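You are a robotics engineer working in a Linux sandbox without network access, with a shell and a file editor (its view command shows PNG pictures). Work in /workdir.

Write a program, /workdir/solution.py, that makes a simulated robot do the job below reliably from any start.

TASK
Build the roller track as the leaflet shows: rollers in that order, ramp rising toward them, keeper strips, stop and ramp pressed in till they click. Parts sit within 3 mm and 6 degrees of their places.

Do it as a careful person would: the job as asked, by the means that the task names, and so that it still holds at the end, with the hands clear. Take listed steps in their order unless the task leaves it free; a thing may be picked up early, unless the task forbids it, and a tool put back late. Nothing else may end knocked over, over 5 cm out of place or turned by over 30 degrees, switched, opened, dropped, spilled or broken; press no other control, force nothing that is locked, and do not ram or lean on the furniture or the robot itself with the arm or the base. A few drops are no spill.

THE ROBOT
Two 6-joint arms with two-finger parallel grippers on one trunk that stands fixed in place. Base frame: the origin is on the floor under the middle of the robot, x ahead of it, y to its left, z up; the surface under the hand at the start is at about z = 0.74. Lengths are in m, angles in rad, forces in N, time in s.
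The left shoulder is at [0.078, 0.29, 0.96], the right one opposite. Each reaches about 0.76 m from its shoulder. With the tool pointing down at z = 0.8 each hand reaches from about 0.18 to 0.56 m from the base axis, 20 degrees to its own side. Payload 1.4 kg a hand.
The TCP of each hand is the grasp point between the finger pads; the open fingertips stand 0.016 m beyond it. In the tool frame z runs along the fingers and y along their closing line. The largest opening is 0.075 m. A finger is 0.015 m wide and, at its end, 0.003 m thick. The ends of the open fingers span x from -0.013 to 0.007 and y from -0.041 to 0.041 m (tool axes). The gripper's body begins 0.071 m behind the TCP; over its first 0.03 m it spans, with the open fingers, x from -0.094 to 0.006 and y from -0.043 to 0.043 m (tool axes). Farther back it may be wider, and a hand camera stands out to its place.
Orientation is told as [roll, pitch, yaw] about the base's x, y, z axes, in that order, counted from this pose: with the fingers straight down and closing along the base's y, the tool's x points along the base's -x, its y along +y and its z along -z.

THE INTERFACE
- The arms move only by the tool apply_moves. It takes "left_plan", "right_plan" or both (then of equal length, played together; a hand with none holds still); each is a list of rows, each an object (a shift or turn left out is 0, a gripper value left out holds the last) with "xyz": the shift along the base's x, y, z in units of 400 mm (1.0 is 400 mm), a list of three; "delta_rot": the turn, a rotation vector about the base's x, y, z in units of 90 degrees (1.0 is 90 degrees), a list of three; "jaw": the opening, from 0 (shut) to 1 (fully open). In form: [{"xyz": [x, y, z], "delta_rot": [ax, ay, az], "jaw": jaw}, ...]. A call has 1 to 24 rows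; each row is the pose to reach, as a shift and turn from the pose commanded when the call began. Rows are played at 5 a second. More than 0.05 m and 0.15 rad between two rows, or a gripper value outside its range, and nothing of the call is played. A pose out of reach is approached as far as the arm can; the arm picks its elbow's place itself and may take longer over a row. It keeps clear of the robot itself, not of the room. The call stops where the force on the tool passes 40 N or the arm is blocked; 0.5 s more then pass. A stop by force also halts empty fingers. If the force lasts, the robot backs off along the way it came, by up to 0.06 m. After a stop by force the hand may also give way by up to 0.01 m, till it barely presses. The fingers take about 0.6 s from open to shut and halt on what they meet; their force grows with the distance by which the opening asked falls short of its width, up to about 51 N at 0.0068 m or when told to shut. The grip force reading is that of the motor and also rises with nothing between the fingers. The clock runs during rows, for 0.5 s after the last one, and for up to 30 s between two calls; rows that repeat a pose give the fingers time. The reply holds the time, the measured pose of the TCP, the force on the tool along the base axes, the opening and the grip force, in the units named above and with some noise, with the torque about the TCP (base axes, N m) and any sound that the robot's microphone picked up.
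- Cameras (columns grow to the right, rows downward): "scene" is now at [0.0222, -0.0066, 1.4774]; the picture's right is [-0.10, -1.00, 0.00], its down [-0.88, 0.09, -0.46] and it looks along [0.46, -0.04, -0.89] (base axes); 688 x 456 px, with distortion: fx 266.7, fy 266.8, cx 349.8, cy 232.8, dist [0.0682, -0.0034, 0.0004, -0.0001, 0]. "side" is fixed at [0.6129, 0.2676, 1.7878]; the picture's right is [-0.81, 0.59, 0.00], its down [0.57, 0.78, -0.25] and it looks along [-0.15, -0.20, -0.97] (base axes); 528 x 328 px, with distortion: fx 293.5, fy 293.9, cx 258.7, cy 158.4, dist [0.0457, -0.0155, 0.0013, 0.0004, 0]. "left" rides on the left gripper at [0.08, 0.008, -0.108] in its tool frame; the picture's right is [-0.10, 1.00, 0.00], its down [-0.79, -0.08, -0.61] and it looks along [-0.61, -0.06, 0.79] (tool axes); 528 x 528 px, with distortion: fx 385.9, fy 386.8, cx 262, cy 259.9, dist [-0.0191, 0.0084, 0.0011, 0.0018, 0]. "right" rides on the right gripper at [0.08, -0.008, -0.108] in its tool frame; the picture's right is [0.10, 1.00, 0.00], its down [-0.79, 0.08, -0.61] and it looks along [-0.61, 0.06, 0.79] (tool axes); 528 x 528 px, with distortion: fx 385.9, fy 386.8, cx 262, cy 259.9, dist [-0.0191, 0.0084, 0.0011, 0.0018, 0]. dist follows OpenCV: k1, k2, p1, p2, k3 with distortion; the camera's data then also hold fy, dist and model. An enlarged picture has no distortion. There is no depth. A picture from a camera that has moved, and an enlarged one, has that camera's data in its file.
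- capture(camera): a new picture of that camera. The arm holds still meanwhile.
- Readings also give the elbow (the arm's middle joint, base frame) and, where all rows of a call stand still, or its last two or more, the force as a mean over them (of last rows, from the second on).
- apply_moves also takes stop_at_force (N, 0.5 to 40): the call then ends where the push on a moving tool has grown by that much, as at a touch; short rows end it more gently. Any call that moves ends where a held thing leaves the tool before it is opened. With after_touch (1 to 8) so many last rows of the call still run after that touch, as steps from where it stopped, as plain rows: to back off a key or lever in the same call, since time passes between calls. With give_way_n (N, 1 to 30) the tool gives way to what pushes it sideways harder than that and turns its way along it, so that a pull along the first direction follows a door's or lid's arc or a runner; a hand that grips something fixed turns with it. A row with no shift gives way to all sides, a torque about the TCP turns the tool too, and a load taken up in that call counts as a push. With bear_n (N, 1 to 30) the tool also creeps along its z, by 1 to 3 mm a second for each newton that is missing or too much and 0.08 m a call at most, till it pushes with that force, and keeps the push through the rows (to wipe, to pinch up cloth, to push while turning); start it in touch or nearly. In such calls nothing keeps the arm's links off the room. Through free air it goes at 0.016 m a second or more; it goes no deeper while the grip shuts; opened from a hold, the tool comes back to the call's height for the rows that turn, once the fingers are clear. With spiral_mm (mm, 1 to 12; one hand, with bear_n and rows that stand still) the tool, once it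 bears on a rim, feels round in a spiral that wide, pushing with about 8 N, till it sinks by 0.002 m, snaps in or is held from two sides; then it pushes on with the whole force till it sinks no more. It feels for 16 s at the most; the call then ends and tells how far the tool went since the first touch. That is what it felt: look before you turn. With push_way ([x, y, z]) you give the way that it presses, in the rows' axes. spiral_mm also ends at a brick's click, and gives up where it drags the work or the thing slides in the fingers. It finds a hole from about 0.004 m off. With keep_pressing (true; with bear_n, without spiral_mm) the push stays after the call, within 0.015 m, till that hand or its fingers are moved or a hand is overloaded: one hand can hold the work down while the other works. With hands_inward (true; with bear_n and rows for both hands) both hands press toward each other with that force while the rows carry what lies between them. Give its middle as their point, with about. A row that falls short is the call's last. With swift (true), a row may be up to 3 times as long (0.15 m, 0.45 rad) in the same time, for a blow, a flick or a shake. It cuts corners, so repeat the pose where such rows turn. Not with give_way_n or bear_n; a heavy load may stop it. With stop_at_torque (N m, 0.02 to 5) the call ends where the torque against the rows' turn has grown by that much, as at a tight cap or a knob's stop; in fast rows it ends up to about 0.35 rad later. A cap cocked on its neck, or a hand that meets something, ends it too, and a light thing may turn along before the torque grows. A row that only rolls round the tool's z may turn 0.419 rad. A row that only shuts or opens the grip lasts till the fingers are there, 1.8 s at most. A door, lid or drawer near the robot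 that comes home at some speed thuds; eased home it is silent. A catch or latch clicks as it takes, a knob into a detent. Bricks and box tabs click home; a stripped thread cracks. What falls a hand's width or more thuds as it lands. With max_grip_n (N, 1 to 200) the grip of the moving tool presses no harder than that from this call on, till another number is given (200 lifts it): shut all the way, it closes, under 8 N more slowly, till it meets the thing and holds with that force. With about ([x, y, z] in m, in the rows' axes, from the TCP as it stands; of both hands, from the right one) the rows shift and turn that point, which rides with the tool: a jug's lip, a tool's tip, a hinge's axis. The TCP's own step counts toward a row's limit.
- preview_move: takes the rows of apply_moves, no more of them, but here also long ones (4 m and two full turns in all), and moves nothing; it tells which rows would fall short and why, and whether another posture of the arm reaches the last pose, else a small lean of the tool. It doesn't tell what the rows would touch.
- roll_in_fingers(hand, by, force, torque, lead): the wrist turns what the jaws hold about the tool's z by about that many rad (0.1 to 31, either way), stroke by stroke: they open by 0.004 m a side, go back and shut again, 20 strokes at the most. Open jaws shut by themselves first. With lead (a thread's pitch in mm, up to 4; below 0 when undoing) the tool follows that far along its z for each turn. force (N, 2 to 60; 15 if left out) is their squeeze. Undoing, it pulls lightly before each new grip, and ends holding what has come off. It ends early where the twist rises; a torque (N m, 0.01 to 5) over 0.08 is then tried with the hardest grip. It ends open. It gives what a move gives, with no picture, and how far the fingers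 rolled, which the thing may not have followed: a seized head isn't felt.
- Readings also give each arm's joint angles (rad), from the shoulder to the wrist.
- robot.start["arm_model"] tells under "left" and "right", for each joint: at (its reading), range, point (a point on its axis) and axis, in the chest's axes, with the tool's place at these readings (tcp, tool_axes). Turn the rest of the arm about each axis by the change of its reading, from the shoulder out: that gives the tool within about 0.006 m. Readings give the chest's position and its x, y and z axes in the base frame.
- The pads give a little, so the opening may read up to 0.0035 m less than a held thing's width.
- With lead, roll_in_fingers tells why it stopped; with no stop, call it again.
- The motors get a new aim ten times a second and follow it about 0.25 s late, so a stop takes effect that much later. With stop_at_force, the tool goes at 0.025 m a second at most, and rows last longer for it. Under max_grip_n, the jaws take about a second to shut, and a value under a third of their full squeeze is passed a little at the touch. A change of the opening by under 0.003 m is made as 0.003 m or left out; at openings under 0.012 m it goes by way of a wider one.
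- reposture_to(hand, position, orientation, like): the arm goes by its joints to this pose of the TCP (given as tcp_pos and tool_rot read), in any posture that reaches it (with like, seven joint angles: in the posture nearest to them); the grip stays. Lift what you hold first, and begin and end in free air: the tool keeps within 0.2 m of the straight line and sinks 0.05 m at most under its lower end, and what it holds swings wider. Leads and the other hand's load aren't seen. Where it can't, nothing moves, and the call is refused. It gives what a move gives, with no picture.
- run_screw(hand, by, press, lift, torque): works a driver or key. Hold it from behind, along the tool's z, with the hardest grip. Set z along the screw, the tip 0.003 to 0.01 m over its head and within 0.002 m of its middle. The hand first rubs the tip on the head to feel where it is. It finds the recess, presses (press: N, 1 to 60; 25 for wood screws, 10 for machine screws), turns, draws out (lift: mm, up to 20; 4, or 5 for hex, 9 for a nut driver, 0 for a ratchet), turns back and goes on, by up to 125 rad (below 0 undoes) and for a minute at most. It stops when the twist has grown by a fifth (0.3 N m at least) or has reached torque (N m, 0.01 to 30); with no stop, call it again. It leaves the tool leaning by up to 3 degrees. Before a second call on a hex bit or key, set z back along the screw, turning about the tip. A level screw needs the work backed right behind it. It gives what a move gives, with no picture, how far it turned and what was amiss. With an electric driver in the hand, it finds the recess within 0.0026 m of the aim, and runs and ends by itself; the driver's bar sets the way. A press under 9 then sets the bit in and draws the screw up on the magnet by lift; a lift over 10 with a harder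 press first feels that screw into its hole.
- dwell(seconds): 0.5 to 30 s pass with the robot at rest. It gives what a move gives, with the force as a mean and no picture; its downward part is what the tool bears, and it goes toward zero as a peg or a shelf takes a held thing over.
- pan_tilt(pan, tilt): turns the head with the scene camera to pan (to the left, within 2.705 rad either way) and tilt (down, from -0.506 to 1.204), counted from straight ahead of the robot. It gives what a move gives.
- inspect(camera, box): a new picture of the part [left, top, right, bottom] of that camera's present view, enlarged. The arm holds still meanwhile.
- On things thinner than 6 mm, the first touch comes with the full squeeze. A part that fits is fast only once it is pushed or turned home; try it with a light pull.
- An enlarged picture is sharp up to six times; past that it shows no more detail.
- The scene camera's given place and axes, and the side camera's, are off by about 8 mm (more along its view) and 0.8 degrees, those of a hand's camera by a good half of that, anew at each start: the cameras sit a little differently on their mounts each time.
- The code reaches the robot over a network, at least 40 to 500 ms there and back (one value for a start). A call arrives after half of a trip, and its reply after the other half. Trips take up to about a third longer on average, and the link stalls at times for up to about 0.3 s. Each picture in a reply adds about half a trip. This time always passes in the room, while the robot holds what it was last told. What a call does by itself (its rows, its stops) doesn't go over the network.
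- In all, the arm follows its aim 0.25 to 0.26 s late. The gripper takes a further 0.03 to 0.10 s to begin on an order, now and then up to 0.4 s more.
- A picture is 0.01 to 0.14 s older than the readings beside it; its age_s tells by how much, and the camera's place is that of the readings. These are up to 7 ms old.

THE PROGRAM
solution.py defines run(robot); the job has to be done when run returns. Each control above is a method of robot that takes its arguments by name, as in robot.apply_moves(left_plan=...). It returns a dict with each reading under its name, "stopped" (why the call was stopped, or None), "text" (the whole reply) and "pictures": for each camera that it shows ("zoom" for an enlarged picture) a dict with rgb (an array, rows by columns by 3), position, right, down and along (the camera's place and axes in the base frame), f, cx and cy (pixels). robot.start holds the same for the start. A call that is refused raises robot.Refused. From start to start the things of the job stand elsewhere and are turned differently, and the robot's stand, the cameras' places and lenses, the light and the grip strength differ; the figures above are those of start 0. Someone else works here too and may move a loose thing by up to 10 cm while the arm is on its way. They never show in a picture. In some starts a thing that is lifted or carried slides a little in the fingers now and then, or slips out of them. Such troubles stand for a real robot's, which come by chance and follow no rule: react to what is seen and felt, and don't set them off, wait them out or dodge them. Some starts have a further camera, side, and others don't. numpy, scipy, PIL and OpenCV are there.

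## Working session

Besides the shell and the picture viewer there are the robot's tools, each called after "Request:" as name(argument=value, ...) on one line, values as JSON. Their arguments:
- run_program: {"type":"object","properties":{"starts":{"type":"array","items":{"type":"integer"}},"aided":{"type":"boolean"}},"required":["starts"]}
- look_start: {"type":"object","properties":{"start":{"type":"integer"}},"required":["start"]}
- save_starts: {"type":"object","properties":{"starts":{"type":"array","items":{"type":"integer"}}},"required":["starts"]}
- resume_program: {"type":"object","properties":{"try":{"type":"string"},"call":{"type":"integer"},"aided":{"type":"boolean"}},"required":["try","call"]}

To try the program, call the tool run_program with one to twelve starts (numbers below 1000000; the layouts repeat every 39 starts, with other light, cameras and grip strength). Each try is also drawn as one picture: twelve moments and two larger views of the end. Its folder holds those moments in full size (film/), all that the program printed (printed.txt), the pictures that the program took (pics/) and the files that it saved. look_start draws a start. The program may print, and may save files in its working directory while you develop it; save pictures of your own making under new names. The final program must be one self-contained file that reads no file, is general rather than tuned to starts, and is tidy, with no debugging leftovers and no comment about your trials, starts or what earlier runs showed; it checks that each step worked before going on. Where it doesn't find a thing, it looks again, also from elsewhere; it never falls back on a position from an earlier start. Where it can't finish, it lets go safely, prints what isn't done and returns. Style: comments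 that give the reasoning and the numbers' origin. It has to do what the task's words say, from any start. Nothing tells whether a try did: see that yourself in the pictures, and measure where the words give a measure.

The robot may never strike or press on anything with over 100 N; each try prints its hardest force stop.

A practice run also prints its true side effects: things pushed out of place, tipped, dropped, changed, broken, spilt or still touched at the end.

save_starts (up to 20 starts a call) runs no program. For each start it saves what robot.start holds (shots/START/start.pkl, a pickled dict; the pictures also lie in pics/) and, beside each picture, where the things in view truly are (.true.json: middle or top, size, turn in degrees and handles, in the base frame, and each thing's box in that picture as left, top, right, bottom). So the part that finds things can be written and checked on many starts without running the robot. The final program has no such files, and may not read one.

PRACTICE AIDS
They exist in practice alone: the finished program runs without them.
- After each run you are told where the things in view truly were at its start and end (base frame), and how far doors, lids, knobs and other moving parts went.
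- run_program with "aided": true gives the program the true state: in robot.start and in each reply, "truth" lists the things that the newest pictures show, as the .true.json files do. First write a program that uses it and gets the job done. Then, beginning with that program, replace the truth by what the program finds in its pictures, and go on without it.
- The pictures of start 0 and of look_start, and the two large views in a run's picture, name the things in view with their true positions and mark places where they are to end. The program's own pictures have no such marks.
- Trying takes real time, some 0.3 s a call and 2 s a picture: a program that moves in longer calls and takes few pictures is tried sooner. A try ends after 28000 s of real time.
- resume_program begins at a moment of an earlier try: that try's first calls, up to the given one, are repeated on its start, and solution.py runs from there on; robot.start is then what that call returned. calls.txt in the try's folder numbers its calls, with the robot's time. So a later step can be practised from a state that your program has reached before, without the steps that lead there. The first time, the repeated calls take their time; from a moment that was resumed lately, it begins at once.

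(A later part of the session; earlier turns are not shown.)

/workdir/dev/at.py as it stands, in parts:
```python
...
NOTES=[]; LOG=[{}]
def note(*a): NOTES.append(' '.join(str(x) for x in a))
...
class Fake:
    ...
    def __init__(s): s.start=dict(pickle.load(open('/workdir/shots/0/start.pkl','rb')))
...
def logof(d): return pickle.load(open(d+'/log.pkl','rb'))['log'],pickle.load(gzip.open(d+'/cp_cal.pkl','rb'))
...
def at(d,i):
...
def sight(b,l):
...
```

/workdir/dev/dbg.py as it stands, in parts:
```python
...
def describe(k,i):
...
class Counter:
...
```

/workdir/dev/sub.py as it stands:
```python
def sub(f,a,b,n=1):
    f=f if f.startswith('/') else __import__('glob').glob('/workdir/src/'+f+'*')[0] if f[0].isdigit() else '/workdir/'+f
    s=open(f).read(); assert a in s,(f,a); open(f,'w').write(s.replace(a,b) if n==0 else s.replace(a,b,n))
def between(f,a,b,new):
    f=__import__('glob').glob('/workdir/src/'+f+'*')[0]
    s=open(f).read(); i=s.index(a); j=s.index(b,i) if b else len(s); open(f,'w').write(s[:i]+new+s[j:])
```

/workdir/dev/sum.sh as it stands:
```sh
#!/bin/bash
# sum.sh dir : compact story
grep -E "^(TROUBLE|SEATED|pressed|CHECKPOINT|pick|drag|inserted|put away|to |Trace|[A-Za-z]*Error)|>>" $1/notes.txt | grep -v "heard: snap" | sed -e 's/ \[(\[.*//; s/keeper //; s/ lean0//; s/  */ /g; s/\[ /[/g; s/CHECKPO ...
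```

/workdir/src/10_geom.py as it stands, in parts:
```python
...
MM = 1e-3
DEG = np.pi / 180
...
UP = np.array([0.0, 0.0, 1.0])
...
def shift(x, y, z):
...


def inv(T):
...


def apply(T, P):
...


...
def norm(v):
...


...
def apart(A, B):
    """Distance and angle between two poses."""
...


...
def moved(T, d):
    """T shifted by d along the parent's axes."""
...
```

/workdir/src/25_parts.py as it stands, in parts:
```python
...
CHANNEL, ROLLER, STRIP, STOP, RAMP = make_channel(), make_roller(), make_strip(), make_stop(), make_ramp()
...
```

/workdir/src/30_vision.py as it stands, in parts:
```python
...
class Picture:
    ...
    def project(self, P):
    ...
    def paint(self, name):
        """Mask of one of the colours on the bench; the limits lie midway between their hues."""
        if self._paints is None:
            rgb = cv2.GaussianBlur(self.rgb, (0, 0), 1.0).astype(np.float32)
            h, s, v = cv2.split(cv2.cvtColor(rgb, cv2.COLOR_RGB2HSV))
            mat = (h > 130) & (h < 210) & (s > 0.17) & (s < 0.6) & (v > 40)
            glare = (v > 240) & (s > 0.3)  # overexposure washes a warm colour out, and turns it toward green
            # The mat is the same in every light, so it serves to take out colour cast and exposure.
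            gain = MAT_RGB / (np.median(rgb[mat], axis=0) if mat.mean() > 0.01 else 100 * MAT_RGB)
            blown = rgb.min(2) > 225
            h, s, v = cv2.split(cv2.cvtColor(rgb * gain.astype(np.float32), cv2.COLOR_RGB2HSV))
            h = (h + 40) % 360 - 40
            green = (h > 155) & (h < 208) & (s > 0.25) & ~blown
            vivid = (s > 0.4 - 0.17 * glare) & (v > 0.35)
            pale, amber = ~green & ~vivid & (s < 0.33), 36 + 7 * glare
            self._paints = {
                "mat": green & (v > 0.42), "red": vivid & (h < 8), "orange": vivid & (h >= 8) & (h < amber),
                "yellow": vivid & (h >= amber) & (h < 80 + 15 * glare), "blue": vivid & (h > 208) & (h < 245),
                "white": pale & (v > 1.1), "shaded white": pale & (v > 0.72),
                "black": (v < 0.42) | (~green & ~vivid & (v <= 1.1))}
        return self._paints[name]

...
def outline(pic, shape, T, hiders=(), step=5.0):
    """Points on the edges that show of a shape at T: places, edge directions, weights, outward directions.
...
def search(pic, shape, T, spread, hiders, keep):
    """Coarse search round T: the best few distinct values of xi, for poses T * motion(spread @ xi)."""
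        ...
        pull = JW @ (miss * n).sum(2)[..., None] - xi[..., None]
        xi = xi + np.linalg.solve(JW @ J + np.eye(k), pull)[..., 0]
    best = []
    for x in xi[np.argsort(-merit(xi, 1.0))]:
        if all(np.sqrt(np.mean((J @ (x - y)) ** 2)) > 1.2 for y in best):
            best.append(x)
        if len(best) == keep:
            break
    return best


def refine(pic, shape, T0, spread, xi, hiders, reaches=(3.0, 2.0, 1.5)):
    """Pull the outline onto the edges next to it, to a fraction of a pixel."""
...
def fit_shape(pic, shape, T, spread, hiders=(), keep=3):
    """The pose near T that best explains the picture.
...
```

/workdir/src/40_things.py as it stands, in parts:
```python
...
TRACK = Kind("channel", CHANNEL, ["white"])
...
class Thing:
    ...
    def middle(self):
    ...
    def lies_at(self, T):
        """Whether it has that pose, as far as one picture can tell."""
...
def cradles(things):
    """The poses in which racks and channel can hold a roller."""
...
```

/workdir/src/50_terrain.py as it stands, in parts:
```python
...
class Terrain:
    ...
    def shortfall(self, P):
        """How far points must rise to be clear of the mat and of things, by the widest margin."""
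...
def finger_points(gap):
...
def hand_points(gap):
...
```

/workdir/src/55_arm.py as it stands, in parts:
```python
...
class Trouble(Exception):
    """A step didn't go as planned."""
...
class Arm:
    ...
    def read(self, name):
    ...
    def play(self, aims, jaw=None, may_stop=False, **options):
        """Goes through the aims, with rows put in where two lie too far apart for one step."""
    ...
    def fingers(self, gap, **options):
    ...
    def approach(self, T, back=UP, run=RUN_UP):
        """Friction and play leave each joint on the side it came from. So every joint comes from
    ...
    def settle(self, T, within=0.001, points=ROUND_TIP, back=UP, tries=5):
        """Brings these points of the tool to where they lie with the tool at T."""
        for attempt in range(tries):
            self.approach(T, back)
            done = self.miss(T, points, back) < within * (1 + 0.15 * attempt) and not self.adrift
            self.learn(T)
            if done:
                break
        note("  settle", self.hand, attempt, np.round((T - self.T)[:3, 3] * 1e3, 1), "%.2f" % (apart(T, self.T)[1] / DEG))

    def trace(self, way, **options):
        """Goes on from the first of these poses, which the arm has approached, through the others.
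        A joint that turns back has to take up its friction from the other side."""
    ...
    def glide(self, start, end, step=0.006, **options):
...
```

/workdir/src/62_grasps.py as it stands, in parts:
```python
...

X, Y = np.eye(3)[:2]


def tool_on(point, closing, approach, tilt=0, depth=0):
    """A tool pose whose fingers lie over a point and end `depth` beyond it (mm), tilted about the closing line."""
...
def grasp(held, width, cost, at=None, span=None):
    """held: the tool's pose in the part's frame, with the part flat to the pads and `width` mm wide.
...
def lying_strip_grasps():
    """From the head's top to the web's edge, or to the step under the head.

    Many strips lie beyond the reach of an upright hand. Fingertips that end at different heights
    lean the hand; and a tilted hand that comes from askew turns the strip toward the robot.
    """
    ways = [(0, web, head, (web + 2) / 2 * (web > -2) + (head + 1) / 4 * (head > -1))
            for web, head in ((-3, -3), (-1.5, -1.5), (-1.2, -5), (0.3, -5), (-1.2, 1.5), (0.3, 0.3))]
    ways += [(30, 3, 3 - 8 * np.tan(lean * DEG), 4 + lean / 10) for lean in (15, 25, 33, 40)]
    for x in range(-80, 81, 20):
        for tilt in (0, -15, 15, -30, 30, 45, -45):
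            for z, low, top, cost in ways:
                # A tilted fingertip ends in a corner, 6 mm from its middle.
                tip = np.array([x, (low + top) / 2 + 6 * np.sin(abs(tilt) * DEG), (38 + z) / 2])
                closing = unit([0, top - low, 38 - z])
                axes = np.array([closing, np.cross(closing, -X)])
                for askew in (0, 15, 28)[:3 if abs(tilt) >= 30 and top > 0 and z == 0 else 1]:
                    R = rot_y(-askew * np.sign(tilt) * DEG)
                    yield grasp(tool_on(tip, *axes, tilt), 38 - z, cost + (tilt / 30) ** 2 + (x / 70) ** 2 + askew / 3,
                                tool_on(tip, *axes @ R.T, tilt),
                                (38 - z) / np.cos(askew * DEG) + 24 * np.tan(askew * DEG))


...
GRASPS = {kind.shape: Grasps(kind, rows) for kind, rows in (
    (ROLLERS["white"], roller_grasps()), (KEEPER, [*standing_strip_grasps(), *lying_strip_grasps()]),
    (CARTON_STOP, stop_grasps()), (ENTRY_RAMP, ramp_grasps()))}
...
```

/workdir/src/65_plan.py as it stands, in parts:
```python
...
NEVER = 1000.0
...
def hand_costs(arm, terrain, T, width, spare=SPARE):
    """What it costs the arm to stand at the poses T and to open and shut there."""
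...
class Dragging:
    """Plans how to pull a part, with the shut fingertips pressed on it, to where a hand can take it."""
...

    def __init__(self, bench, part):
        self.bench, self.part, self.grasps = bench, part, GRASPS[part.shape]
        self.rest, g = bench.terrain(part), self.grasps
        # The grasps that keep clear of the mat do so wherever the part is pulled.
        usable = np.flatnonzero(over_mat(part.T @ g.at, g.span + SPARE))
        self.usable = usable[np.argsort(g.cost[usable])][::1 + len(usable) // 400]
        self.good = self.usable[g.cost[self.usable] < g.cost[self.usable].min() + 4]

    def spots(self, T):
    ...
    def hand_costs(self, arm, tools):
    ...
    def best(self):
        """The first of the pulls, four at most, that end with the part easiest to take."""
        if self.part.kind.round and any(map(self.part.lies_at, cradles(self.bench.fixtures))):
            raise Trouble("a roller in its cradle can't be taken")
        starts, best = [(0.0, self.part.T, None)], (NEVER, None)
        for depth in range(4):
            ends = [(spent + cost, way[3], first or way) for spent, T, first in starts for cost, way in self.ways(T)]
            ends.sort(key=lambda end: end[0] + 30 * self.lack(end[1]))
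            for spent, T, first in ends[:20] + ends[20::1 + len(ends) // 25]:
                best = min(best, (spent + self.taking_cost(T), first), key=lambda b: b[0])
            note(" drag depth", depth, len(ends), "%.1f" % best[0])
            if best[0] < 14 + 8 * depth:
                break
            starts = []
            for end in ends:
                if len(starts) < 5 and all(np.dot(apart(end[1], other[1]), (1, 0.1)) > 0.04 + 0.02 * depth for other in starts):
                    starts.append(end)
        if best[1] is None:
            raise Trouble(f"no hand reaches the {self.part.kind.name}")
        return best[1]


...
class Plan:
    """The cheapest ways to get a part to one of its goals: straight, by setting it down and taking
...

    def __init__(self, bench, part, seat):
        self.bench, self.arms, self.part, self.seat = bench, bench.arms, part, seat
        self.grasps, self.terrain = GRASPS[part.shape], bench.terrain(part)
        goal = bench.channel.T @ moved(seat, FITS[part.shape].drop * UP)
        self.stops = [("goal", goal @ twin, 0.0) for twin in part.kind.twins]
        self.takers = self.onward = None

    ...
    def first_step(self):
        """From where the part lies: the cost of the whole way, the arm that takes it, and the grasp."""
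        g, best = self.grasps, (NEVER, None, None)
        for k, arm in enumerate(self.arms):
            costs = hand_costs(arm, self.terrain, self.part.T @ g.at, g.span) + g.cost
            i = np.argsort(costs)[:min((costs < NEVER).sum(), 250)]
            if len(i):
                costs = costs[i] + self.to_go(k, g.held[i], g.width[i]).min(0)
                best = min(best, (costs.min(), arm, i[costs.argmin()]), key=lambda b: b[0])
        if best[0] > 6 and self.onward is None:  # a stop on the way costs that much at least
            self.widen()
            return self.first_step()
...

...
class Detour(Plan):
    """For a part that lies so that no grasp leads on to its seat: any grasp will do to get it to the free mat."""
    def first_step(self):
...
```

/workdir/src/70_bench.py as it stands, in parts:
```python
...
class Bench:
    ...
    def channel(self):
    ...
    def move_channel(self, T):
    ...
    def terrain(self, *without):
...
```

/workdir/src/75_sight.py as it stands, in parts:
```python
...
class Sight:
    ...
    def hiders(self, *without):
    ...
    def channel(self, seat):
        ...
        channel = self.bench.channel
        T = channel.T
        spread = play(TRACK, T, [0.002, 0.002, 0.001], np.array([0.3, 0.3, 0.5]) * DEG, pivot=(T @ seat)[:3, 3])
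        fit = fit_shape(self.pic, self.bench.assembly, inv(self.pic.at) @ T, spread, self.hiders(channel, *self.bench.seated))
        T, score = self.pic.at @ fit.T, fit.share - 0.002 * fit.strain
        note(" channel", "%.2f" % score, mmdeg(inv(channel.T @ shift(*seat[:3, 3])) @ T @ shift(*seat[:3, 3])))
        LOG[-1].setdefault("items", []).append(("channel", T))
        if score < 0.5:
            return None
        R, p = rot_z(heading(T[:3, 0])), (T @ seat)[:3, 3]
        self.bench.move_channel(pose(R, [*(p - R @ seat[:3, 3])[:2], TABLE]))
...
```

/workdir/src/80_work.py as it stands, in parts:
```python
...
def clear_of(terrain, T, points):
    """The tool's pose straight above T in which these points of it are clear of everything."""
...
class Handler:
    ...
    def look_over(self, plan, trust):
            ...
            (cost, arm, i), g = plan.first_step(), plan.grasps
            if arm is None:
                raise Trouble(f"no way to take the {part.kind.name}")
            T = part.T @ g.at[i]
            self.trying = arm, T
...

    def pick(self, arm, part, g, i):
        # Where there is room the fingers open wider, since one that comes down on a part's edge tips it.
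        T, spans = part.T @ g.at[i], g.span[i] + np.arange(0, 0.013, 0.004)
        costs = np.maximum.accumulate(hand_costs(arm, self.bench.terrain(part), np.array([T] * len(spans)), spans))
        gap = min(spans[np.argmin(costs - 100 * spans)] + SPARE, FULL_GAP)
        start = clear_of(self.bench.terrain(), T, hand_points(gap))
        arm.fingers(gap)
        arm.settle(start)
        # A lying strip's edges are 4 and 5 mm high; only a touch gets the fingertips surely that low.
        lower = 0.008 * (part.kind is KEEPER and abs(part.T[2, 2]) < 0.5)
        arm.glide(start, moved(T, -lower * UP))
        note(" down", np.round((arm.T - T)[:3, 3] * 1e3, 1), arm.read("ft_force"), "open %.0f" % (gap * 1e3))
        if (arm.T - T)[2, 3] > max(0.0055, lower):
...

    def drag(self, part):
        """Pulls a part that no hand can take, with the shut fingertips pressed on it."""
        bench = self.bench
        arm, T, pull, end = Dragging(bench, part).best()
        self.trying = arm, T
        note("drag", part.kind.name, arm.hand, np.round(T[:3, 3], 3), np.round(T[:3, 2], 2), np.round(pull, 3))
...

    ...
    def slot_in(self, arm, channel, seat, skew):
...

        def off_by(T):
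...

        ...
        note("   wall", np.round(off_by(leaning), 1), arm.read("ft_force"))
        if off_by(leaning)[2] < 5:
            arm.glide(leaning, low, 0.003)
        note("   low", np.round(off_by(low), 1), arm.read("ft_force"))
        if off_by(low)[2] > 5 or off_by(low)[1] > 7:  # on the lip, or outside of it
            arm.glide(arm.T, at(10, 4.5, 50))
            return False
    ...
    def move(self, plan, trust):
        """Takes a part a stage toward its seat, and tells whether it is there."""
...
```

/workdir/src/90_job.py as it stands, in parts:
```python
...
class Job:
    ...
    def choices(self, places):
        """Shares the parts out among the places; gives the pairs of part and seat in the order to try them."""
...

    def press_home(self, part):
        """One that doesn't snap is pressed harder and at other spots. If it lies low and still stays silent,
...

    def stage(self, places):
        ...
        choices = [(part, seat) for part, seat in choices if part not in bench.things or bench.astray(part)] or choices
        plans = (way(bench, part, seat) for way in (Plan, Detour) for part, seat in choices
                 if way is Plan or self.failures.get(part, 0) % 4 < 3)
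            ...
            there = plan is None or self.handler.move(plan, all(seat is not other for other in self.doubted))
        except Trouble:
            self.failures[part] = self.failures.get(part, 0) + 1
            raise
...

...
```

```bash
cd /workdir; cat > dev/grasps.py <<'E'
# outcome of each strip pick by grasp type
import sys,re,glob,collections
import numpy as np
T=collections.defaultdict(list)
for d in sys.argv[1:]:
    N=open(d+'/notes.txt').read().split('\n'); cur=None
    for n in N:
        m=re.match(r'pick keeper strip (\w+) cost ([\d.]+) \[(.*?)\] w(\d+) tip\[(.*?)\] dir\[(.*?)\] lean(\d+)',n)
        if m:
            dr=np.array(m[6].split(),float); w=int(m[4]); lean=round(np.degrees(np.arctan2(abs(dr[2]),abs(dr[1])))) if w!=13 else 0
            cur=[(w,lean,int(m[7])),d.split('/')[-1].replace('_start','/'),[]]
        elif n.startswith('drag keeper'): T[('drag',)].append(d.split('/')[-1].replace('_start','/'))
        elif cur and n.startswith('to '): cur[2].append('H')
        elif cur and (n.startswith(('TROUBLE','SEATED'))):
            r='ok' if n.startswith('SEATED') else 'inj' if 'inject' in n else 'left' if 'left the tool' in n else n.replace('TROUBLE ','').replace('the keeper strip ','').replace('the fingers ','')[:14]
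            T[cur[0]].append(''.join(cur[2])+':'+r+('' if r in('ok','inj') else '@'+cur[1])); cur=None
for k in sorted(T,key=str): print(k,dict(collections.Counter(T[k])))
E
python3 dev/grasps.py runs/03[589]_start*; grep -h "settle" runs/03[589]*/notes.txt | python3 -c "
import sys,re,numpy as np
v=np.array([np.linalg.norm(np.array(re.search(r'\[(.*?)\]',l)[1].split(),float)) for l in sys.stdin]); print(len(v),np.round(np.sort(v)[-40:]))"
```

```text
('drag',) {'035/7': 1, '038/12': 1, '038/19': 1, '038/2': 1, '038/23': 4, '039/24': 1, '039/32': 2}
(13, 0, 0) {':ok': 35, 'H:a pose is out @035/13': 1, ':left@035/9': 1, ':inj': 1, ':slipped@038/16': 1, ':met something @038/16': 1, 'HH:ok': 1, ':left@038/23': 1}
(13, 0, 10) {':ok': 5, ":doesn't go in@038/1": 1, ':inj': 1, ':missed the kee@038/23': 1, "H:doesn't show t@039/24": 1}
(13, 0, 20) {':ok': 5, ':inj': 1, ':the pictures o@038/23': 1}
(38, 0, 0) {'H:ok': 45, "H:doesn't go in@035/15": 1, ':met something @035/17': 1, 'H:is not in its @035/36': 1, 'H:is not in its @035/5': 1, ':met something @035/9': 1, 'H:inj': 2, ':is not where i@038/16': 3, ':slipped@038/16': 1, ':is not where i@038/19': 4, 'HHH:ok': 1, 'H:the channel is@038/21': 1, ':met something @038/23': 1, ':a pose is out @038/8': 1, ':met something @039/29': 1, ':left@039/30': 1}
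(38, 0, 28) {':no way to take@038/2': 1}
(38, 4, 0) {'H:ok': 6, "H:doesn't show t@038/19": 1, ':left@038/19': 1, 'H:stopped in row@038/20': 1, 'H:left@038/21': 1}
(38, 4, 15) {'H:ok': 1, ':missed the kee@035/14': 1, ':missed the kee@038/2': 2, 'H:left@038/23': 1}
(38, 4, 28) {':missed the kee@035/7': 1, ':missed the kee@038/2': 1}
(38, 6, 0) {'H:ok': 9, 'H:left@035/5': 1, 'H:inj': 3, 'H:left@038/19': 1, ':met something @039/29': 1}
(38, 8, 0) {'H:ok': 4, ':met something @038/12': 1, 'H:inj': 1}
(8, 15, 0) {'H:ok': 5, "H:doesn't go in@038/1": 1, ':missed the kee@038/12': 1, 'H:slipped@038/12': 1, ':is not where i@038/19': 2, ':the pictures o@038/19': 1, 'H:inj': 1, ':left@039/26': 1}
(8, 25, 0) {'H:ok': 2, 'H:inj': 1, ':missed the kee@038/20': 1}
(8, 33, 0) {'HHH:ok': 1, 'HH:a pose is out @035/9': 1, ':missed the kee@039/24': 1, 'H:ok': 1}
(8, 40, 0) {'HH:a pose is out @035/36': 1, ':missed the kee@038/1': 1, 'H:ok': 2, ':slipped@038/23': 1, ':slipped@039/30': 1, ':slipped@039/32': 1}
3743 [ 7.  7.  7.  7.  7.  7.  7.  7.  7.  7.  7.  7.  7.  7.  8.  8.  8.  9.
  9.  9.  9.  9.  9.  9.  9.  9. 12. 12. 12. 13. 13. 13. 15. 15. 15. 15.
 15. 24. 59. 97.]
```

```bash
cd /workdir; for d in 035_start7 038_start12 038_start19 038_start2 038_start23 039_start24 039_start32; do echo == $d; dev/sum.sh runs/$d 125 | grep -B2 -A3 "drag" | grep -v ">>" ; done 2>&1 | cut -c1-125 | head -70
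```

```text
== 035_start7
SEATED strip t 1272
pressed True 0.2
drag strip left [0.722 0.166 0.76 ] [0.73 -0.15 -0.67] [-0.042 0.017 0. ]
pick strip left cost 17.0 [0.686 0.097 0.745] w8 tip[-40 3 34] dir[0.5 -0.73 -0.47]
pick strip left cost 17.9 [0.678 0.096 0.744] w8 tip[20 2 34] dir[0.26 -0.81 -0.53]
to right w13 tip[52 0 30] dir[0. 0. -1.]
--
to right w29 tip[0 0 21] dir[0. 0. -1.]
TROUBLE the ramp is not in its seat
drag ramp right [0.499 -0.145 0.796] [0. 0. -1.] [0. -0.045 0. ]
drag ramp right [0.501 -0.149 0.79 ] [0. 0. -1.] [0. -0.045 0. ]
pick ramp right cost 14.7 [0.498 -0.146 0.764] w29 tip[0 0 21] dir[0. 0. -1.]
SEATED ramp t 1983
--
pressed False 0.2
TROUBLE the ramp doesn't click
drag ramp right [0.498 -0.145 0.794] [0. 0. -1.] [-0.01 -0.023 0. ]
drag ramp right [0.501 -0.149 0.79 ] [0. 0. -1.] [0. -0.045 0. ]
drag ramp right [0.5 -0.149 0.793] [0. 0. -1.] [0. -0.045 0. ]
pick ramp right cost 11.3 [0.497 -0.145 0.766] w29 tip[0 0 21] dir[0. 0. -1.]
inserted 2
== 038_start12
SEATED strip t 1650
pressed True -1.6
drag strip left [0.553 0.233 0.775] [0.29 -0.19 -0.94] [0.032 -0.032 0. ]
pick strip right cost 21.5 [0.556 0.128 0.748] w8 tip[-60 6 34] dir[0.71 -0.68 -0.18]
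to left w13 tip[52 0 30] dir[-0.5 0. -0.87]
--
pressed True -0.8
CP step2 call 953 t 2131.8
drag stop right [0.682 -0.019 0.774] [0.68 0.31 -0.67] [0. -0.07 0. ]
pick stop right cost 15.4 [0.692 -0.074 0.752] w43 tip[5 0 17] dir[0.71 -0. 0.71]
put away stop [0.36 -0.6 0.799] 0.1
TROUBLE no way on for the stop
== 038_start19
SEATED strip t 1939
pressed True 0.6
drag strip left [0.58 0.235 0.758] [0.34 -0.04 -0.94] [0.042 -0.017 0. ]
pick strip left cost 8.5 [0.583 0.123 0.749] w38 tip[0 -1 19] dir[0.26 -0.97 0. ]
to right w13 tip[52 0 30] dir[0. 0. -1.]
SEATED strip t 2123
== 038_start2
pick strip right cost 20.5 [0.648 -0.263 0.743] w38 tip[0 3 19] dir[-0.5 -0.87 0. ] lean28
TROUBLE no way to take the strip
drag strip right [0.652 -0.358 0.757] [0.5 -0.05 -0.87] [0. -0.1 0. ]
pick strip right cost 15.2 [0.656 -0.354 0.745] w38 tip[20 3 19] dir[-0.5 -0.86 0.06] lean15
TROUBLE the fingers missed the strip
pick strip right cost 8.9 [0.647 -0.362 0.745] w38 tip[60 0 19] dir[-0.5 -0.87 0. ]
== 038_start23
SEATED strip t 1353
pressed True -1.4
drag strip left [0.426 0.173 0.763] [0. 0. -1.] [-0.07 -0. 0. ]
pick strip left cost 17.8 [0.675 -0.069 0.748] w8 tip[-80 3 34] dir[0.5 -0.66 -0.56]
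TROUBLE the strip slipped
to right w13 tip[52 0 30] dir[-0.17 0. -0.98]
--
SEATED strip t 1797
pressed True 0.2
drag strip left [0.402 0.004 0.763] [0. 0. -1.] [-0.023 0.01 0. ]
pick strip right cost 8.2 [0.408 0.092 0.745] w38 tip[0 -1 19] dir[0.26 -0.97 0. ]
TROUBLE the fingers met something beside the strip
pick strip right cost 8.9 [0.407 0.094 0.743] w38 tip[-40 -2 19] dir[0.26 -0.96 -0.1 ]
--
SEATED strip t 2178
pressed True -0.5
drag strip left [0.646 0.139 0.764] [0.62 -0.17 -0.77] [0.071 0.071 0. ]
drag strip left [0.72 0.363 0.761] [0.64 0.06 -0.77] [-0.092 0.038 0. ]
pick strip left cost 26.9 [0.678 0.318 0.745] w38 tip[20 3 19] dir[-0.5 -0.86 0.06] lean15
to right w13 tip[-52 0 30] dir[0.5 -0. -0.87]
```

```bash
cd /workdir; cat dev/t_job.py | cut -c1-300; cat dev/layouts.py | cut -c1-240 | head -40
```

```text
exec(open('/workdir/dev/offline.py').read())
note=lambda *a:None
def story(b,plan):
    p=plan.part; c,a,i=plan.first_step(); g=plan.grasps; out='%s %s %.1f: %s[%s]'%(p.kind.name[:6],np.round(p.middle[:2],2),c,a.hand[0],describe(p.kind,i))
    for _ in range(5):
        a.grip=inv(g.held[i]); a.width=g.width[i]; what,T,j=plan.next_stop(a); out+=' > %s'%what
        if what!='air': out+=' slant %.0f'%(np.arccos(-(T@g.held[i])[2,2])/DEG); break
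        a,i=b.other(a),j; out+=' %s[%s]'%(a.hand[0],describe(p.kind,i))
    if c>LIM: print(out.replace(' lean0','').replace('  ',' '))
    return what,T
LIM=float(sys.argv[1])
for s in map(int,sys.argv[2:]):
    job=Job(Fake(s)); b=job.bench=layout(s); t0=time.time(); print('== start',s)
    for step in STEPS:
        n=0
        while job.undone(step) and n<12:
            n+=1; ch=job.choices(step); plan=next((pl for pl in (Plan(b,p,S) for p,S in ch) if pl.first_step()[1]),None)
            p,S=(plan.part,plan.seat) if plan else ch[0]; p.seat=None
            if plan is None:
                try: a,T,pull,end=Dragging(b,p).best(); print('   DRAG',p.kind.name,np.round(p.middle[:2],2),a.hand,np.round(T[:3,3],2),np.round(T[:3,2],2),np.round(pull,3)); p.trail=p.trail+[p.T]; p.T=end; continue
                except Trouble as e: print('   FAIL',e)
            else:
                what,T=story(b,plan)
                if what=='rest': p.T=T; continue
            p.seat=S; p.fast=True; b.move_channel(b.channel.T)
    print('   %.0f s'%(time.time()-t0),'UNDONE' if job.undone() else '')
exec(open('/workdir/dev/lib.py').read())
def things(s):
    T=[]
    for c in ('side','scene','left','right'):
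        for t in json.load(open(f'/workdir/shots/{s}/pics/000_{c}.true.json'))['things']:
            if not any(u['name']==t['name'] and norm(np.subtract(u['centre'],t['centre']))<.004 for u in T): T.append(t)
    return T
if __name__=='__main__':
  ims=[];K=300
  for s in range(39):
    im=np.full((190,312,3),255,np.uint8); px=lambda x,y:(int(156-(y+.05)*K),int(190-(x-.17)*K))
    T=things(s); R=[t['centre'] for t in T if 'roller' in t['name']]; x0=min(r[0] for r in R)-.305; y0=(max(r[1] for r in R)+min(r[1] for r in R))/2
    for k in(1,-1):
        for r,c in((.534,(150,220,150)),(.69,(220,220,150))): cv2.circle(im,px(.06,.3*k),int(r*K),c,1)
        cv2.rectangle(im,px(x0+.472,y0+k*.135-.085),px(x0+.558,y0+k*.135+.085),(200,200,200),-1)
    for t in T:
        c=np.array(t['centre']); a=t['yaw']*DEG; n=t['name']; sx,sy,sz=t['size']; col=(0,0,0)
        if 'strip' in n: col=(255,120,0) if t['tilt']>20 else (255,0,0); sy=.038 if t['tilt']>20 else .013
        if 'stop' in n: col=(200,200,0); sx=.07
        if 'ramp' in n: sx=.041
        if 'channel' in n: col=(0,0,255)
        if 'roller' in n: col=(120,120,120)
        P=[px(*(c[:2]+rot_z(a)[:2,:2]@[i*sx/2,j*sy/2])) for i,j in((1,1),(1,-1),(-1,-1),(-1,1))]; cv2.polylines(im,[np.array(P)],True,col,1,cv2.LINE_AA)
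        if 'strip' in n and t['tilt']>20: cv2.putText(im,'%d/%d'%(t['tilt'],round(c[2]*1e3-740)),px(c[0],c[1]+.05),0,.3,(0,0,0),1)
        if 'channel' in n: cv2.circle(im,px(*(c[:2]+rot_z(a)[:2,:2]@[-.225,0])),3,(200,200,0),-1)
    cv2.putText(im,str(s),(2,14),0,.5,(0,0,0),1); cv2.rectangle(im,(0,0),(311,189),(0,0,0)); ims.append(im)
  mont(ims,5,'/tmp/m.png')
```

```bash
cd /workdir; python3 - <<'E'
exec(open('dev/sub.py').read())
# poor grasps
sub('62','''X, Y = np.eye(3)[:2]
''','''X, Y = np.eye(3)[:2]
LOOSE = 20.0  # the added cost of a hold in which a part tends to twist; it only serves to shift that part
''')
sub('62','''4 + lean / 10) for lean in''','''4 + lean / 10 + LOOSE * (lean > 25)) for lean in''')
sub('62','''                    yield grasp(tool_on(tip, *axes, tilt), 38 - z, cost + (tilt / 30) ** 2 + (x / 70) ** 2 + askew / 3,
                                tool_on(tip, *axes @ R.T, tilt),
''','''                    more = (tilt / 30) ** 2 + (x / 70) ** 2 + askew / 3 + LOOSE * (askew > 0)
                    yield grasp(tool_on(tip, *axes, tilt), 38 - z, cost + more, tool_on(tip, *axes @ R.T, tilt),
''')
sub('65','''            costs = hand_costs(arm, self.terrain, self.part.T @ g.at, g.span) + g.cost
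            i = np.argsort(costs)''','''            costs = hand_costs(arm, self.terrain, self.part.T @ g.at, g.span) + g.cost + NEVER * (g.cost >= LOOSE)
            i = np.argsort(costs)''')
sub('65','''    def __init__(self, bench, part):
        self.bench, self.part, self.grasps = bench, part, GRASPS[part.shape]
''','''    def __init__(self, bench, part, seat):
        self.bench, self.part, self.seat, self.grasps = bench, part, seat, GRASPS[part.shape]
''')
sub('65','''        self.good = self.usable[g.cost[self.usable] < g.cost[self.usable].min() + 4]
''','''        self.good = self.usable[g.cost[self.usable] < g.cost[self.usable].min(initial=NEVER) + 4]
        held_fast = part.lies_at(bench.channel.T @ seat) or part.kind.round and any(map(part.lies_at, cradles(bench.fixtures)))
        self.cost, self.way = (NEVER, None) if held_fast or not len(usable) else self.best()
''')
sub('65','''        """The first of the pulls, four at most, that end with the part easiest to take."""
        if self.part.kind.round and any(map(self.part.lies_at, cradles(self.bench.fixtures))):
            raise Trouble("a roller in its cradle can't be taken")
''','''        """The cost of the pulls, four at most, that end with the part easiest to take; and the first of them."""
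''')
sub('65','''        if best[1] is None:
            raise Trouble(f"no hand reaches the {self.part.kind.name}")
        return best[1]
''','''        return best
''')
sub('80','''    def drag(self, part):
        """Pulls a part that no hand can take, with the shut fingertips pressed on it."""
        bench = self.bench
        arm, T, pull, end = Dragging(bench, part).best()
''','''    def drag(self, plan):
        """Pulls a part that no hand can take, with the shut fingertips pressed on it."""
        bench, part, (arm, T, pull, end) = self.bench, plan.part, plan.way
''')
sub('80','''            if arm is None:
                raise Trouble(f"no way to take the {part.kind.name}")
''','''            if arm is None and part.lies_at(bench.channel.T @ plan.seat):
                return None, None
            if arm is None:
                raise Trouble(f"no way to take the {part.kind.name}")
''')
between('90','''        plans = (way(bench''','''        except Trouble:
            self.failures''','''        plan = self.plan_for(choices)
        part, seat = plan.part, plan.seat
        part.seat, snaps = None, bench.link.snaps
        try:
            if isinstance(plan, Dragging):
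                return self.handler.drag(plan)
            there = self.handler.move(plan, all(seat is not other for other in self.doubted))
''')
sub('90','''    def press_home(self, part):''','''    def plan_for(self, choices):
        """A plan that brings one of the parts to its seat, or else one that makes a part easier to take."""
        bench = self.bench
        for part, seat in choices:
            plan = Plan(bench, part, seat)
            if part not in bench.things or plan.first_step()[1]:
                return plan
        for part, seat in choices:
            # What has been tried in vain counts against either way.
            detour = Detour(bench, part, seat)
            cost = detour.first_step()[0] + 5 * self.failures.get(part, 0)
            if cost > 12:  # dragging takes that much at least
                dragging = Dragging(bench, part, seat)
                if dragging.way and dragging.cost + 3 * len(part.trail) < cost:
                    return dragging
            if cost < NEVER or part.lies_at(bench.channel.T @ seat):
                return detour
        raise Trouble(f"no hand reaches the {choices[0][0].kind.name}")

    def press_home(self, part):''')
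# settle guard
sub('55','''        for attempt in range(tries):
            self.approach(T, back)''','''        for attempt in range(tries + self.adrift):
            self.approach(T, back)''')
sub('55','''"%.2f" % (apart(T, self.T)[1] / DEG))
''','''"%.2f" % (apart(T, self.T)[1] / DEG))
        if apart(T, self.T)[0] > 0.018:
            raise Trouble("the hand doesn't get to its place")
''')
sub('80','''        if off_by(leaning)[2] < 5:
''','''        if off_by(leaning)[2] < 5 and norm(off_by(leaning)) < 15:
''')
sub('80','''        if off_by(low)[2] > 5 or off_by(low)[1] > 7:  # on the lip, or outside of it
''','''        if off_by(low)[2] > 5 or abs(off_by(low)[1]) > 7:  # on the lip, or outside of it
''')
# roller picks
sub('80','''        T, spans = part.T @ g.at[i], g.span[i] + np.arange(0, 0.013, 0.004)
        costs = np.maximum.accumulate(hand_costs(arm, self.bench.terrain(part), np.array([T] * len(spans)), spans))
''','''        T, spans, rest = part.T @ g.at[i], g.span[i] + np.arange(0, 0.013, 0.004), self.bench.terrain(part)
        costs = np.maximum.accumulate(hand_costs(arm, rest, np.array([T] * len(spans)), spans))
''')
sub('80','''        start = clear_of(self.bench.terrain(), T, hand_points(gap))
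        arm.fingers(gap)
        arm.settle(start)
''','''        if g is GRASPS[ROLLER]:  # the fingertips must shut over the walls on which it rests
            T = moved(T, np.clip(rest.shortfall(apply(T, finger_points(g.width[i]))) - MM, 0, 0.003) * UP)
        start = clear_of(self.bench.terrain(), T, hand_points(gap))
        arm.fingers(gap)
''')
sub('80','''        arm.glide(start, moved(T, -lower * UP))
        note(" down",''','''        aim = moved(T, -lower * UP)
        for _ in range(3):
            arm.settle(start)
            arm.glide(start, aim)
            if lower or (arm.T - T)[2, 3] > -0.0022:
                break
            note(" deep", np.round((arm.T - T)[:3, 3] * 1e3, 1))
            aim = moved(aim, 0.8 * (T - arm.T)[:3, 3])  # a joint that turns back on the way may overshoot
        note(" down",''')
# blown channel
sub('30','''            blown = rgb.min(2) > 225
''','''            blown = rgb.min(2) > 225
''')
E
grep -n "blown" src/*.py; python3 - <<'E'
exec(open('/workdir/dev/at.py').read())
import re
rows=[]
for d in ('039_start30','039_start27','039_start32','039_start24','038_start18'):
    L=logof('/workdir/runs/'+d)[0]
    for i,l in enumerate(L):
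        it=dict(l.get('items',[]))
        if l['tag'] in('held',) and 'channel' in it and i%2==1:
            b,l=at('/workdir/runs/'+d,i); s=sight(b,l); T=inv(s.pic.at)@it['channel']; hid=s.hiders(b.channel,*b.seated); sh=b.assembly
            f=refine(s.pic,sh,T,np.eye(6)*1e-4,np.zeros(6),hid)
            P,D,w,_=outline(s.pic,sh,T,hid,4.0); u=np.round(s.pic.project(apply(T,P))).astype(int)
            m=cv2.erode((s.pic.rgb.max(2)>243).astype(np.uint8),np.ones((5,5)))[u[:,1],u[:,0]]
            rows.append((d[-2:],i,round(f.share,2),round(float(m@w/w.sum()),2)))
print(sorted(rows,key=lambda r:r[2])[:14]); print(sorted(rows,key=lambda r:-r[3])[:10])
E
```

```text
src/30_vision.py:61:            blown = rgb.min(2) > 225
src/30_vision.py:64:            green = (h > 155) & (h < 208) & (s > 0.25) & ~blown
[('32', 81, np.float64(0.31), 0.0), ('24', 79, np.float64(0.33), 0.03), ('30', 63, np.float64(0.47), 0.11), ('30', 67, np.float64(0.47), 0.06), ('30', 105, np.float64(0.48), 0.03), ('30', 47, np.float64(0.49), 0.12), ('27', 95, np.float64(0.5), 0.0), ('32', 95, np.float64(0.5), 0.0), ('30', 75, np.float64(0.51), 0.05), ('30', 77, np.float64(0.52), 0.11), ('32', 43, np.float64(0.55), 0.01), ('27', 87, np.float64(0.56), 0.0), ('27', 61, np.float64(0.59), 0.01), ('24', 109, np.float64(0.59), 0.0)]
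[('30', 47, np.float64(0.49), 0.12), ('30', 63, np.float64(0.47), 0.11), ('30', 77, np.float64(0.52), 0.11), ('30', 97, np.float64(0.62), 0.1), ('30', 67, np.float64(0.47), 0.06), ('30', 75, np.float64(0.51), 0.05), ('27', 57, np.float64(0.76), 0.04), ('24', 45, np.float64(0.68), 0.04), ('24', 53, np.float64(0.63), 0.04), ('24', 61, np.float64(0.63), 0.04)]
```

```bash
cd /workdir; grep -h "^ channel 0" runs/03[589]*/notes.txt | awk '{print $2}' | sort | awk '{c[substr($1,1,3) (substr($1,4,1)<5?"0":"5")]++} END {for(k in c) print k, c[k]}' | sort | tr '\n' ';'; python3 - <<'E'
exec(open('/workdir/dev/at.py').read())
print()
for d,idx in (('039_start30',(47,63,75,97)),('039_start27',(29,57,61,75,87)),('039_start24',(45,53,61))):
    L=logof('/workdir/runs/'+d)[0]
    for i in idx:
        it=dict(L[i].get('items',[]))
        if 'channel' not in it: continue
        out=[]
        for dx,dy in ((0,0),(8,0),(15,0),(26,0),(52,0),(0,10),(0,25)):
            b,l=at('/workdir/runs/'+d,i); b.move_channel(it['channel']@shift(dx*MM,dy*MM,0)); s=sight(b,l)
            seat=shift(*(inv(b.channel.T)@s.tool)[:3,3]*[1,1,0]); s.channel(seat); n=NOTES[-1].replace('[',' ').split(); out.append('%s(%s)'%(n[1],n[2]))
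        print(d[-2:],i,*out)
E
```

```text
0.00 1;0.25 1;0.40 1;0.45 1;0.50 17;0.55 28;0.60 94;0.65 257;0.70 337;0.75 345;0.80 201;0.85 51;0.90 8;
30 47 0.53(0.2) 0.41(-2.2) 0.37(-3.6) 0.33(-0.9) 0.35(0.2) 0.49(0.2) 0.18(1.5)
30 63 0.51(0.3) 0.43(-1.8) 0.39(-0.4) 0.38(-1.5) 0.38(0.1) 0.33(-0.) 0.11(-0.8)
30 75 0.50(0.1) 0.41(-6.3) 0.35(-3.4) 0.34(-0.6) 0.48(0.1) 0.35(0.9) 0.29(-0.5)
30 97 0.71(-0.9) 0.54(-6.1) 0.41(-3.3) 0.40(-1.2) 0.67(-0.8) 0.51(-0.9) 0.30(-0.7)
27 57 0.79(-0.) 0.60(-1.2) 0.60(0.1) 0.63(3.1) 0.72(-0.) 0.39(0.9) 0.19(0.5)
27 61 0.73(1.5) 0.60(-2.1) 0.57(-1.5) 0.53(-0.8) 0.68(1.6) 0.45(1.7) 0.27(0.8)
27 75 0.78(-1.3) 0.57(-6.3) 0.54(-3.3) 0.48(1.9) 0.66(-0.5) 0.46(-1.2) 0.25(-0.6)
27 87 0.83(1.5) 0.81(-6.5) 0.57(-1.4) 0.57(1.9) 0.59(1.8) 0.32(1.2) 0.28(1.2)
24 45 0.76(0.2) 0.63(-1.3) 0.62(-3.) 0.55(2.9) 0.62(0.1) 0.40(-1.3) 0.17(0.1)
24 53 0.67(-0.) 0.58(-6.9) 0.53(1.) 0.55(3.5) 0.62(0.1) 0.39(-0.3) 0.14(-0.3)
24 61 0.65(0.3) 0.51(-4.1) 0.52(-3.2) 0.54(-0.6) 0.64(0.3) 0.38(0.7) 0.26(0.5)
```

```bash
cd /workdir; python3 - <<'E'
exec(open('dev/sub.py').read())
between('75','''        T = channel.T
        spread = play(TRACK''','''        note(" channel"''','''        T, shape, hiders = channel.T, self.bench.assembly, self.hiders(channel, *self.bench.seated)
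        fits = []
        # Its long edges fit even when it has been pushed along them, so a wider search gets its say too.
        for shifts, yaw, lead in (((2, 2, 1), 0.5, 0.0), ((13, 4, 1), 1.2, 0.06)):
            spread = play(TRACK, T, np.multiply(shifts, MM), np.array([0.3, 0.3, yaw]) * DEG, T[:3, :3], (T @ seat)[:3, 3])
            fit = fit_shape(self.pic, shape, inv(self.pic.at) @ T, spread, hiders)
            fits.append((self.pic.at @ fit.T, fit.share - 0.002 * fit.strain - lead))
        T, score = max(fits, key=lambda f: f[1])
''')
sub('75','''        if score < 0.5:
            return None
        R, p''','''        if score < 0.44:
            return None
        R, p''')
E
python3 - <<'E'
exec(open('/workdir/dev/at.py').read())
import time
for d,idx in (('039_start30',(47,63,75,97)),('039_start27',(29,57,61,75,87)),('039_start24',(45,53,61))):
    L=logof('/workdir/runs/'+d)[0]
    for i in idx:
        it=dict(L[i].get('items',[]))
        if 'channel' not in it: continue
        out=[]
        for dx,dy in ((0,0),(8,0),(15,0),(26,0),(52,0),(0,10),(0,25)):
            b,l=at('/workdir/runs/'+d,i); b.move_channel(it['channel']@shift(dx*MM,dy*MM,0)); s=sight(b,l); t=time.time()
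            seat=shift(*(inv(b.channel.T)@s.tool)[:3,3]*[1,1,0]); s.channel(seat); n=NOTES[-1].replace('[',' ').split(); out.append('%s(%s,%s)'%(n[1],n[2],n[3]))
        print(d[-2:],i,*out,'%.1fs'%(time.time()-t))
E
```

```text
30 47 0.54(0.2,0.3) 0.48(-7.8,0.3) 0.47(-14.8,0.3) 0.34(-0.9,-3.2) 0.34(0.2,0.3) 0.46(0.2,-9.7) 0.17(1.5,-3.1) 0.3s
30 63 0.51(0.3,0.8) 0.45(-7.7,0.8) 0.45(-14.7,0.8) 0.38(-1.6,0.7) 0.38(0.2,0.8) 0.44(0.3,-9.2) 0.17(0.2,-14.1) 0.3s
30 75 0.50(0.1,-0.) 0.44(-7.9,-0.) 0.44(-14.9,-0.) 0.41(26.1,-0.) 0.48(0.1,-0.) 0.43(0.1,-10.) 0.28(-0.5,-5.8) 0.3s
30 97 0.71(-0.9,-0.7) 0.65(-8.9,-0.7) 0.64(-15.9,-0.7) 0.64(-26.9,-0.7) 0.67(-0.8,-0.6) 0.63(-0.9,-10.7) 0.43(-0.9,-16.4) 0.3s
27 57 0.79(-0.,0.4) 0.73(-8.,0.4) 0.73(-15.1,0.4) 0.62(3.1,0.5) 0.72(-0.1,0.5) 0.72(-0.,-9.6) 0.20(0.4,-15.7) 0.2s
27 61 0.73(1.5,-0.4) 0.71(-6.4,-0.4) 0.66(-13.5,-0.4) 0.61(27.6,-0.4) 0.68(1.6,-0.4) 0.65(1.5,-10.4) 0.29(1.2,-16.7) 0.3s
27 75 0.79(-1.3,-0.2) 0.73(-9.3,-0.2) 0.72(-16.3,-0.2) 0.60(25.5,-0.5) 0.66(-0.5,-0.6) 0.71(-1.3,-10.2) 0.24(-0.9,-9.3) 0.4s
27 87 0.83(1.5,-0.5) 0.81(-6.5,-0.4) 0.77(-13.5,-0.4) 0.76(-24.5,-0.4) 0.58(1.8,-0.4) 0.76(1.4,-10.5) 0.28(1.2,-3.1) 0.3s
24 45 0.77(0.2,0.5) 0.70(-7.8,0.5) 0.70(-14.8,0.5) 0.56(-0.2,0.5) 0.62(0.1,0.5) 0.69(0.2,-9.5) 0.23(3.4,-17.8) 0.3s
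24 53 0.67(-0.,0.2) 0.61(-8.,0.2) 0.61(-15.,0.2) 0.60(-26.,0.2) 0.62(0.1,0.2) 0.60(-0.,-9.8) 0.26(6.3,-15.7) 0.3s
24 61 0.65(0.3,0.7) 0.60(-7.7,0.7) 0.59(-14.7,0.7) 0.59(-25.7,0.7) 0.64(0.3,0.7) 0.59(0.3,-9.3) 0.25(0.1,-2.1) 0.3s
```

```bash
cd /workdir; python3 - <<'E'
exec(open('dev/sub.py').read())
sub('75','''        if score < 0.44:
            return None
''','''        # The notches are all alike, so only a small shift can be told from here.
        if score < 0.44 or apart(T @ seat, channel.T @ seat)[0] > 0.012:
            return None
''')
sub('dev/t_job.py','''            n+=1; ch=job.choices(step); plan=next((pl for pl in (Plan(b,p,S) for p,S in ch) if pl.first_step()[1]),None)
            p,S=(plan.part,plan.seat) if plan else ch[0]; p.seat=None
            if plan is None:
                try: a,T,pull,end=Dragging(b,p).best(); print('   DRAG',p.kind.name,np.round(p.middle[:2],2),a.hand,np.round(T[:3,3],2),np.round(T[:3,2],2),np.round(pull,3)); p.trail=p.trail+[p.T]; p.T=end; continue
                except Trouble as e: print('   FAIL',e)
''','''            n+=1; ch=job.choices(step)
            try: plan=job.plan_for(ch)
            except Trouble as e: print('   FAIL',e); plan=None
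            p,S=(plan.part,plan.seat) if plan else ch[0]; p.seat=None
            if isinstance(plan,Dragging):
                a,T,pull,end=plan.way; print('   DRAG %.1f'%plan.cost,p.kind.name,np.round(p.middle[:2],2),a.hand,np.round(T[:3,3],2),np.round(T[:3,2],2),np.round(pull,3)); p.trail=p.trail+[p.T]; p.T=end; continue
            if plan is None: pass
            elif isinstance(plan,Detour): print('   DETOUR',p.kind.name,np.round(p.middle[:2],2),'%.1f'%plan.first_step()[0],describe(p.kind,plan.first_step()[2]))
''')
E
(python3 dev/t_job.py 22 $(seq 0 19) > /tmp/j1.txt 2>&1 &  python3 dev/t_job.py 22 $(seq 20 38) > /tmp/j2.txt 2>&1; wait); cat /tmp/j1.txt /tmp/j2.txt | tr '\n' '~' | sed -e 's/== start \([0-9]*\)~ *\([0-9]*\) s ~/[\1 ok] /g' | tr '~' '\n' | sed -e 's/  */ /g' | cut -c1-200
```

```text
Still running in the background as job /tmp/bash_jobs.1000/84f709f6a0ec (pid 12367).
```

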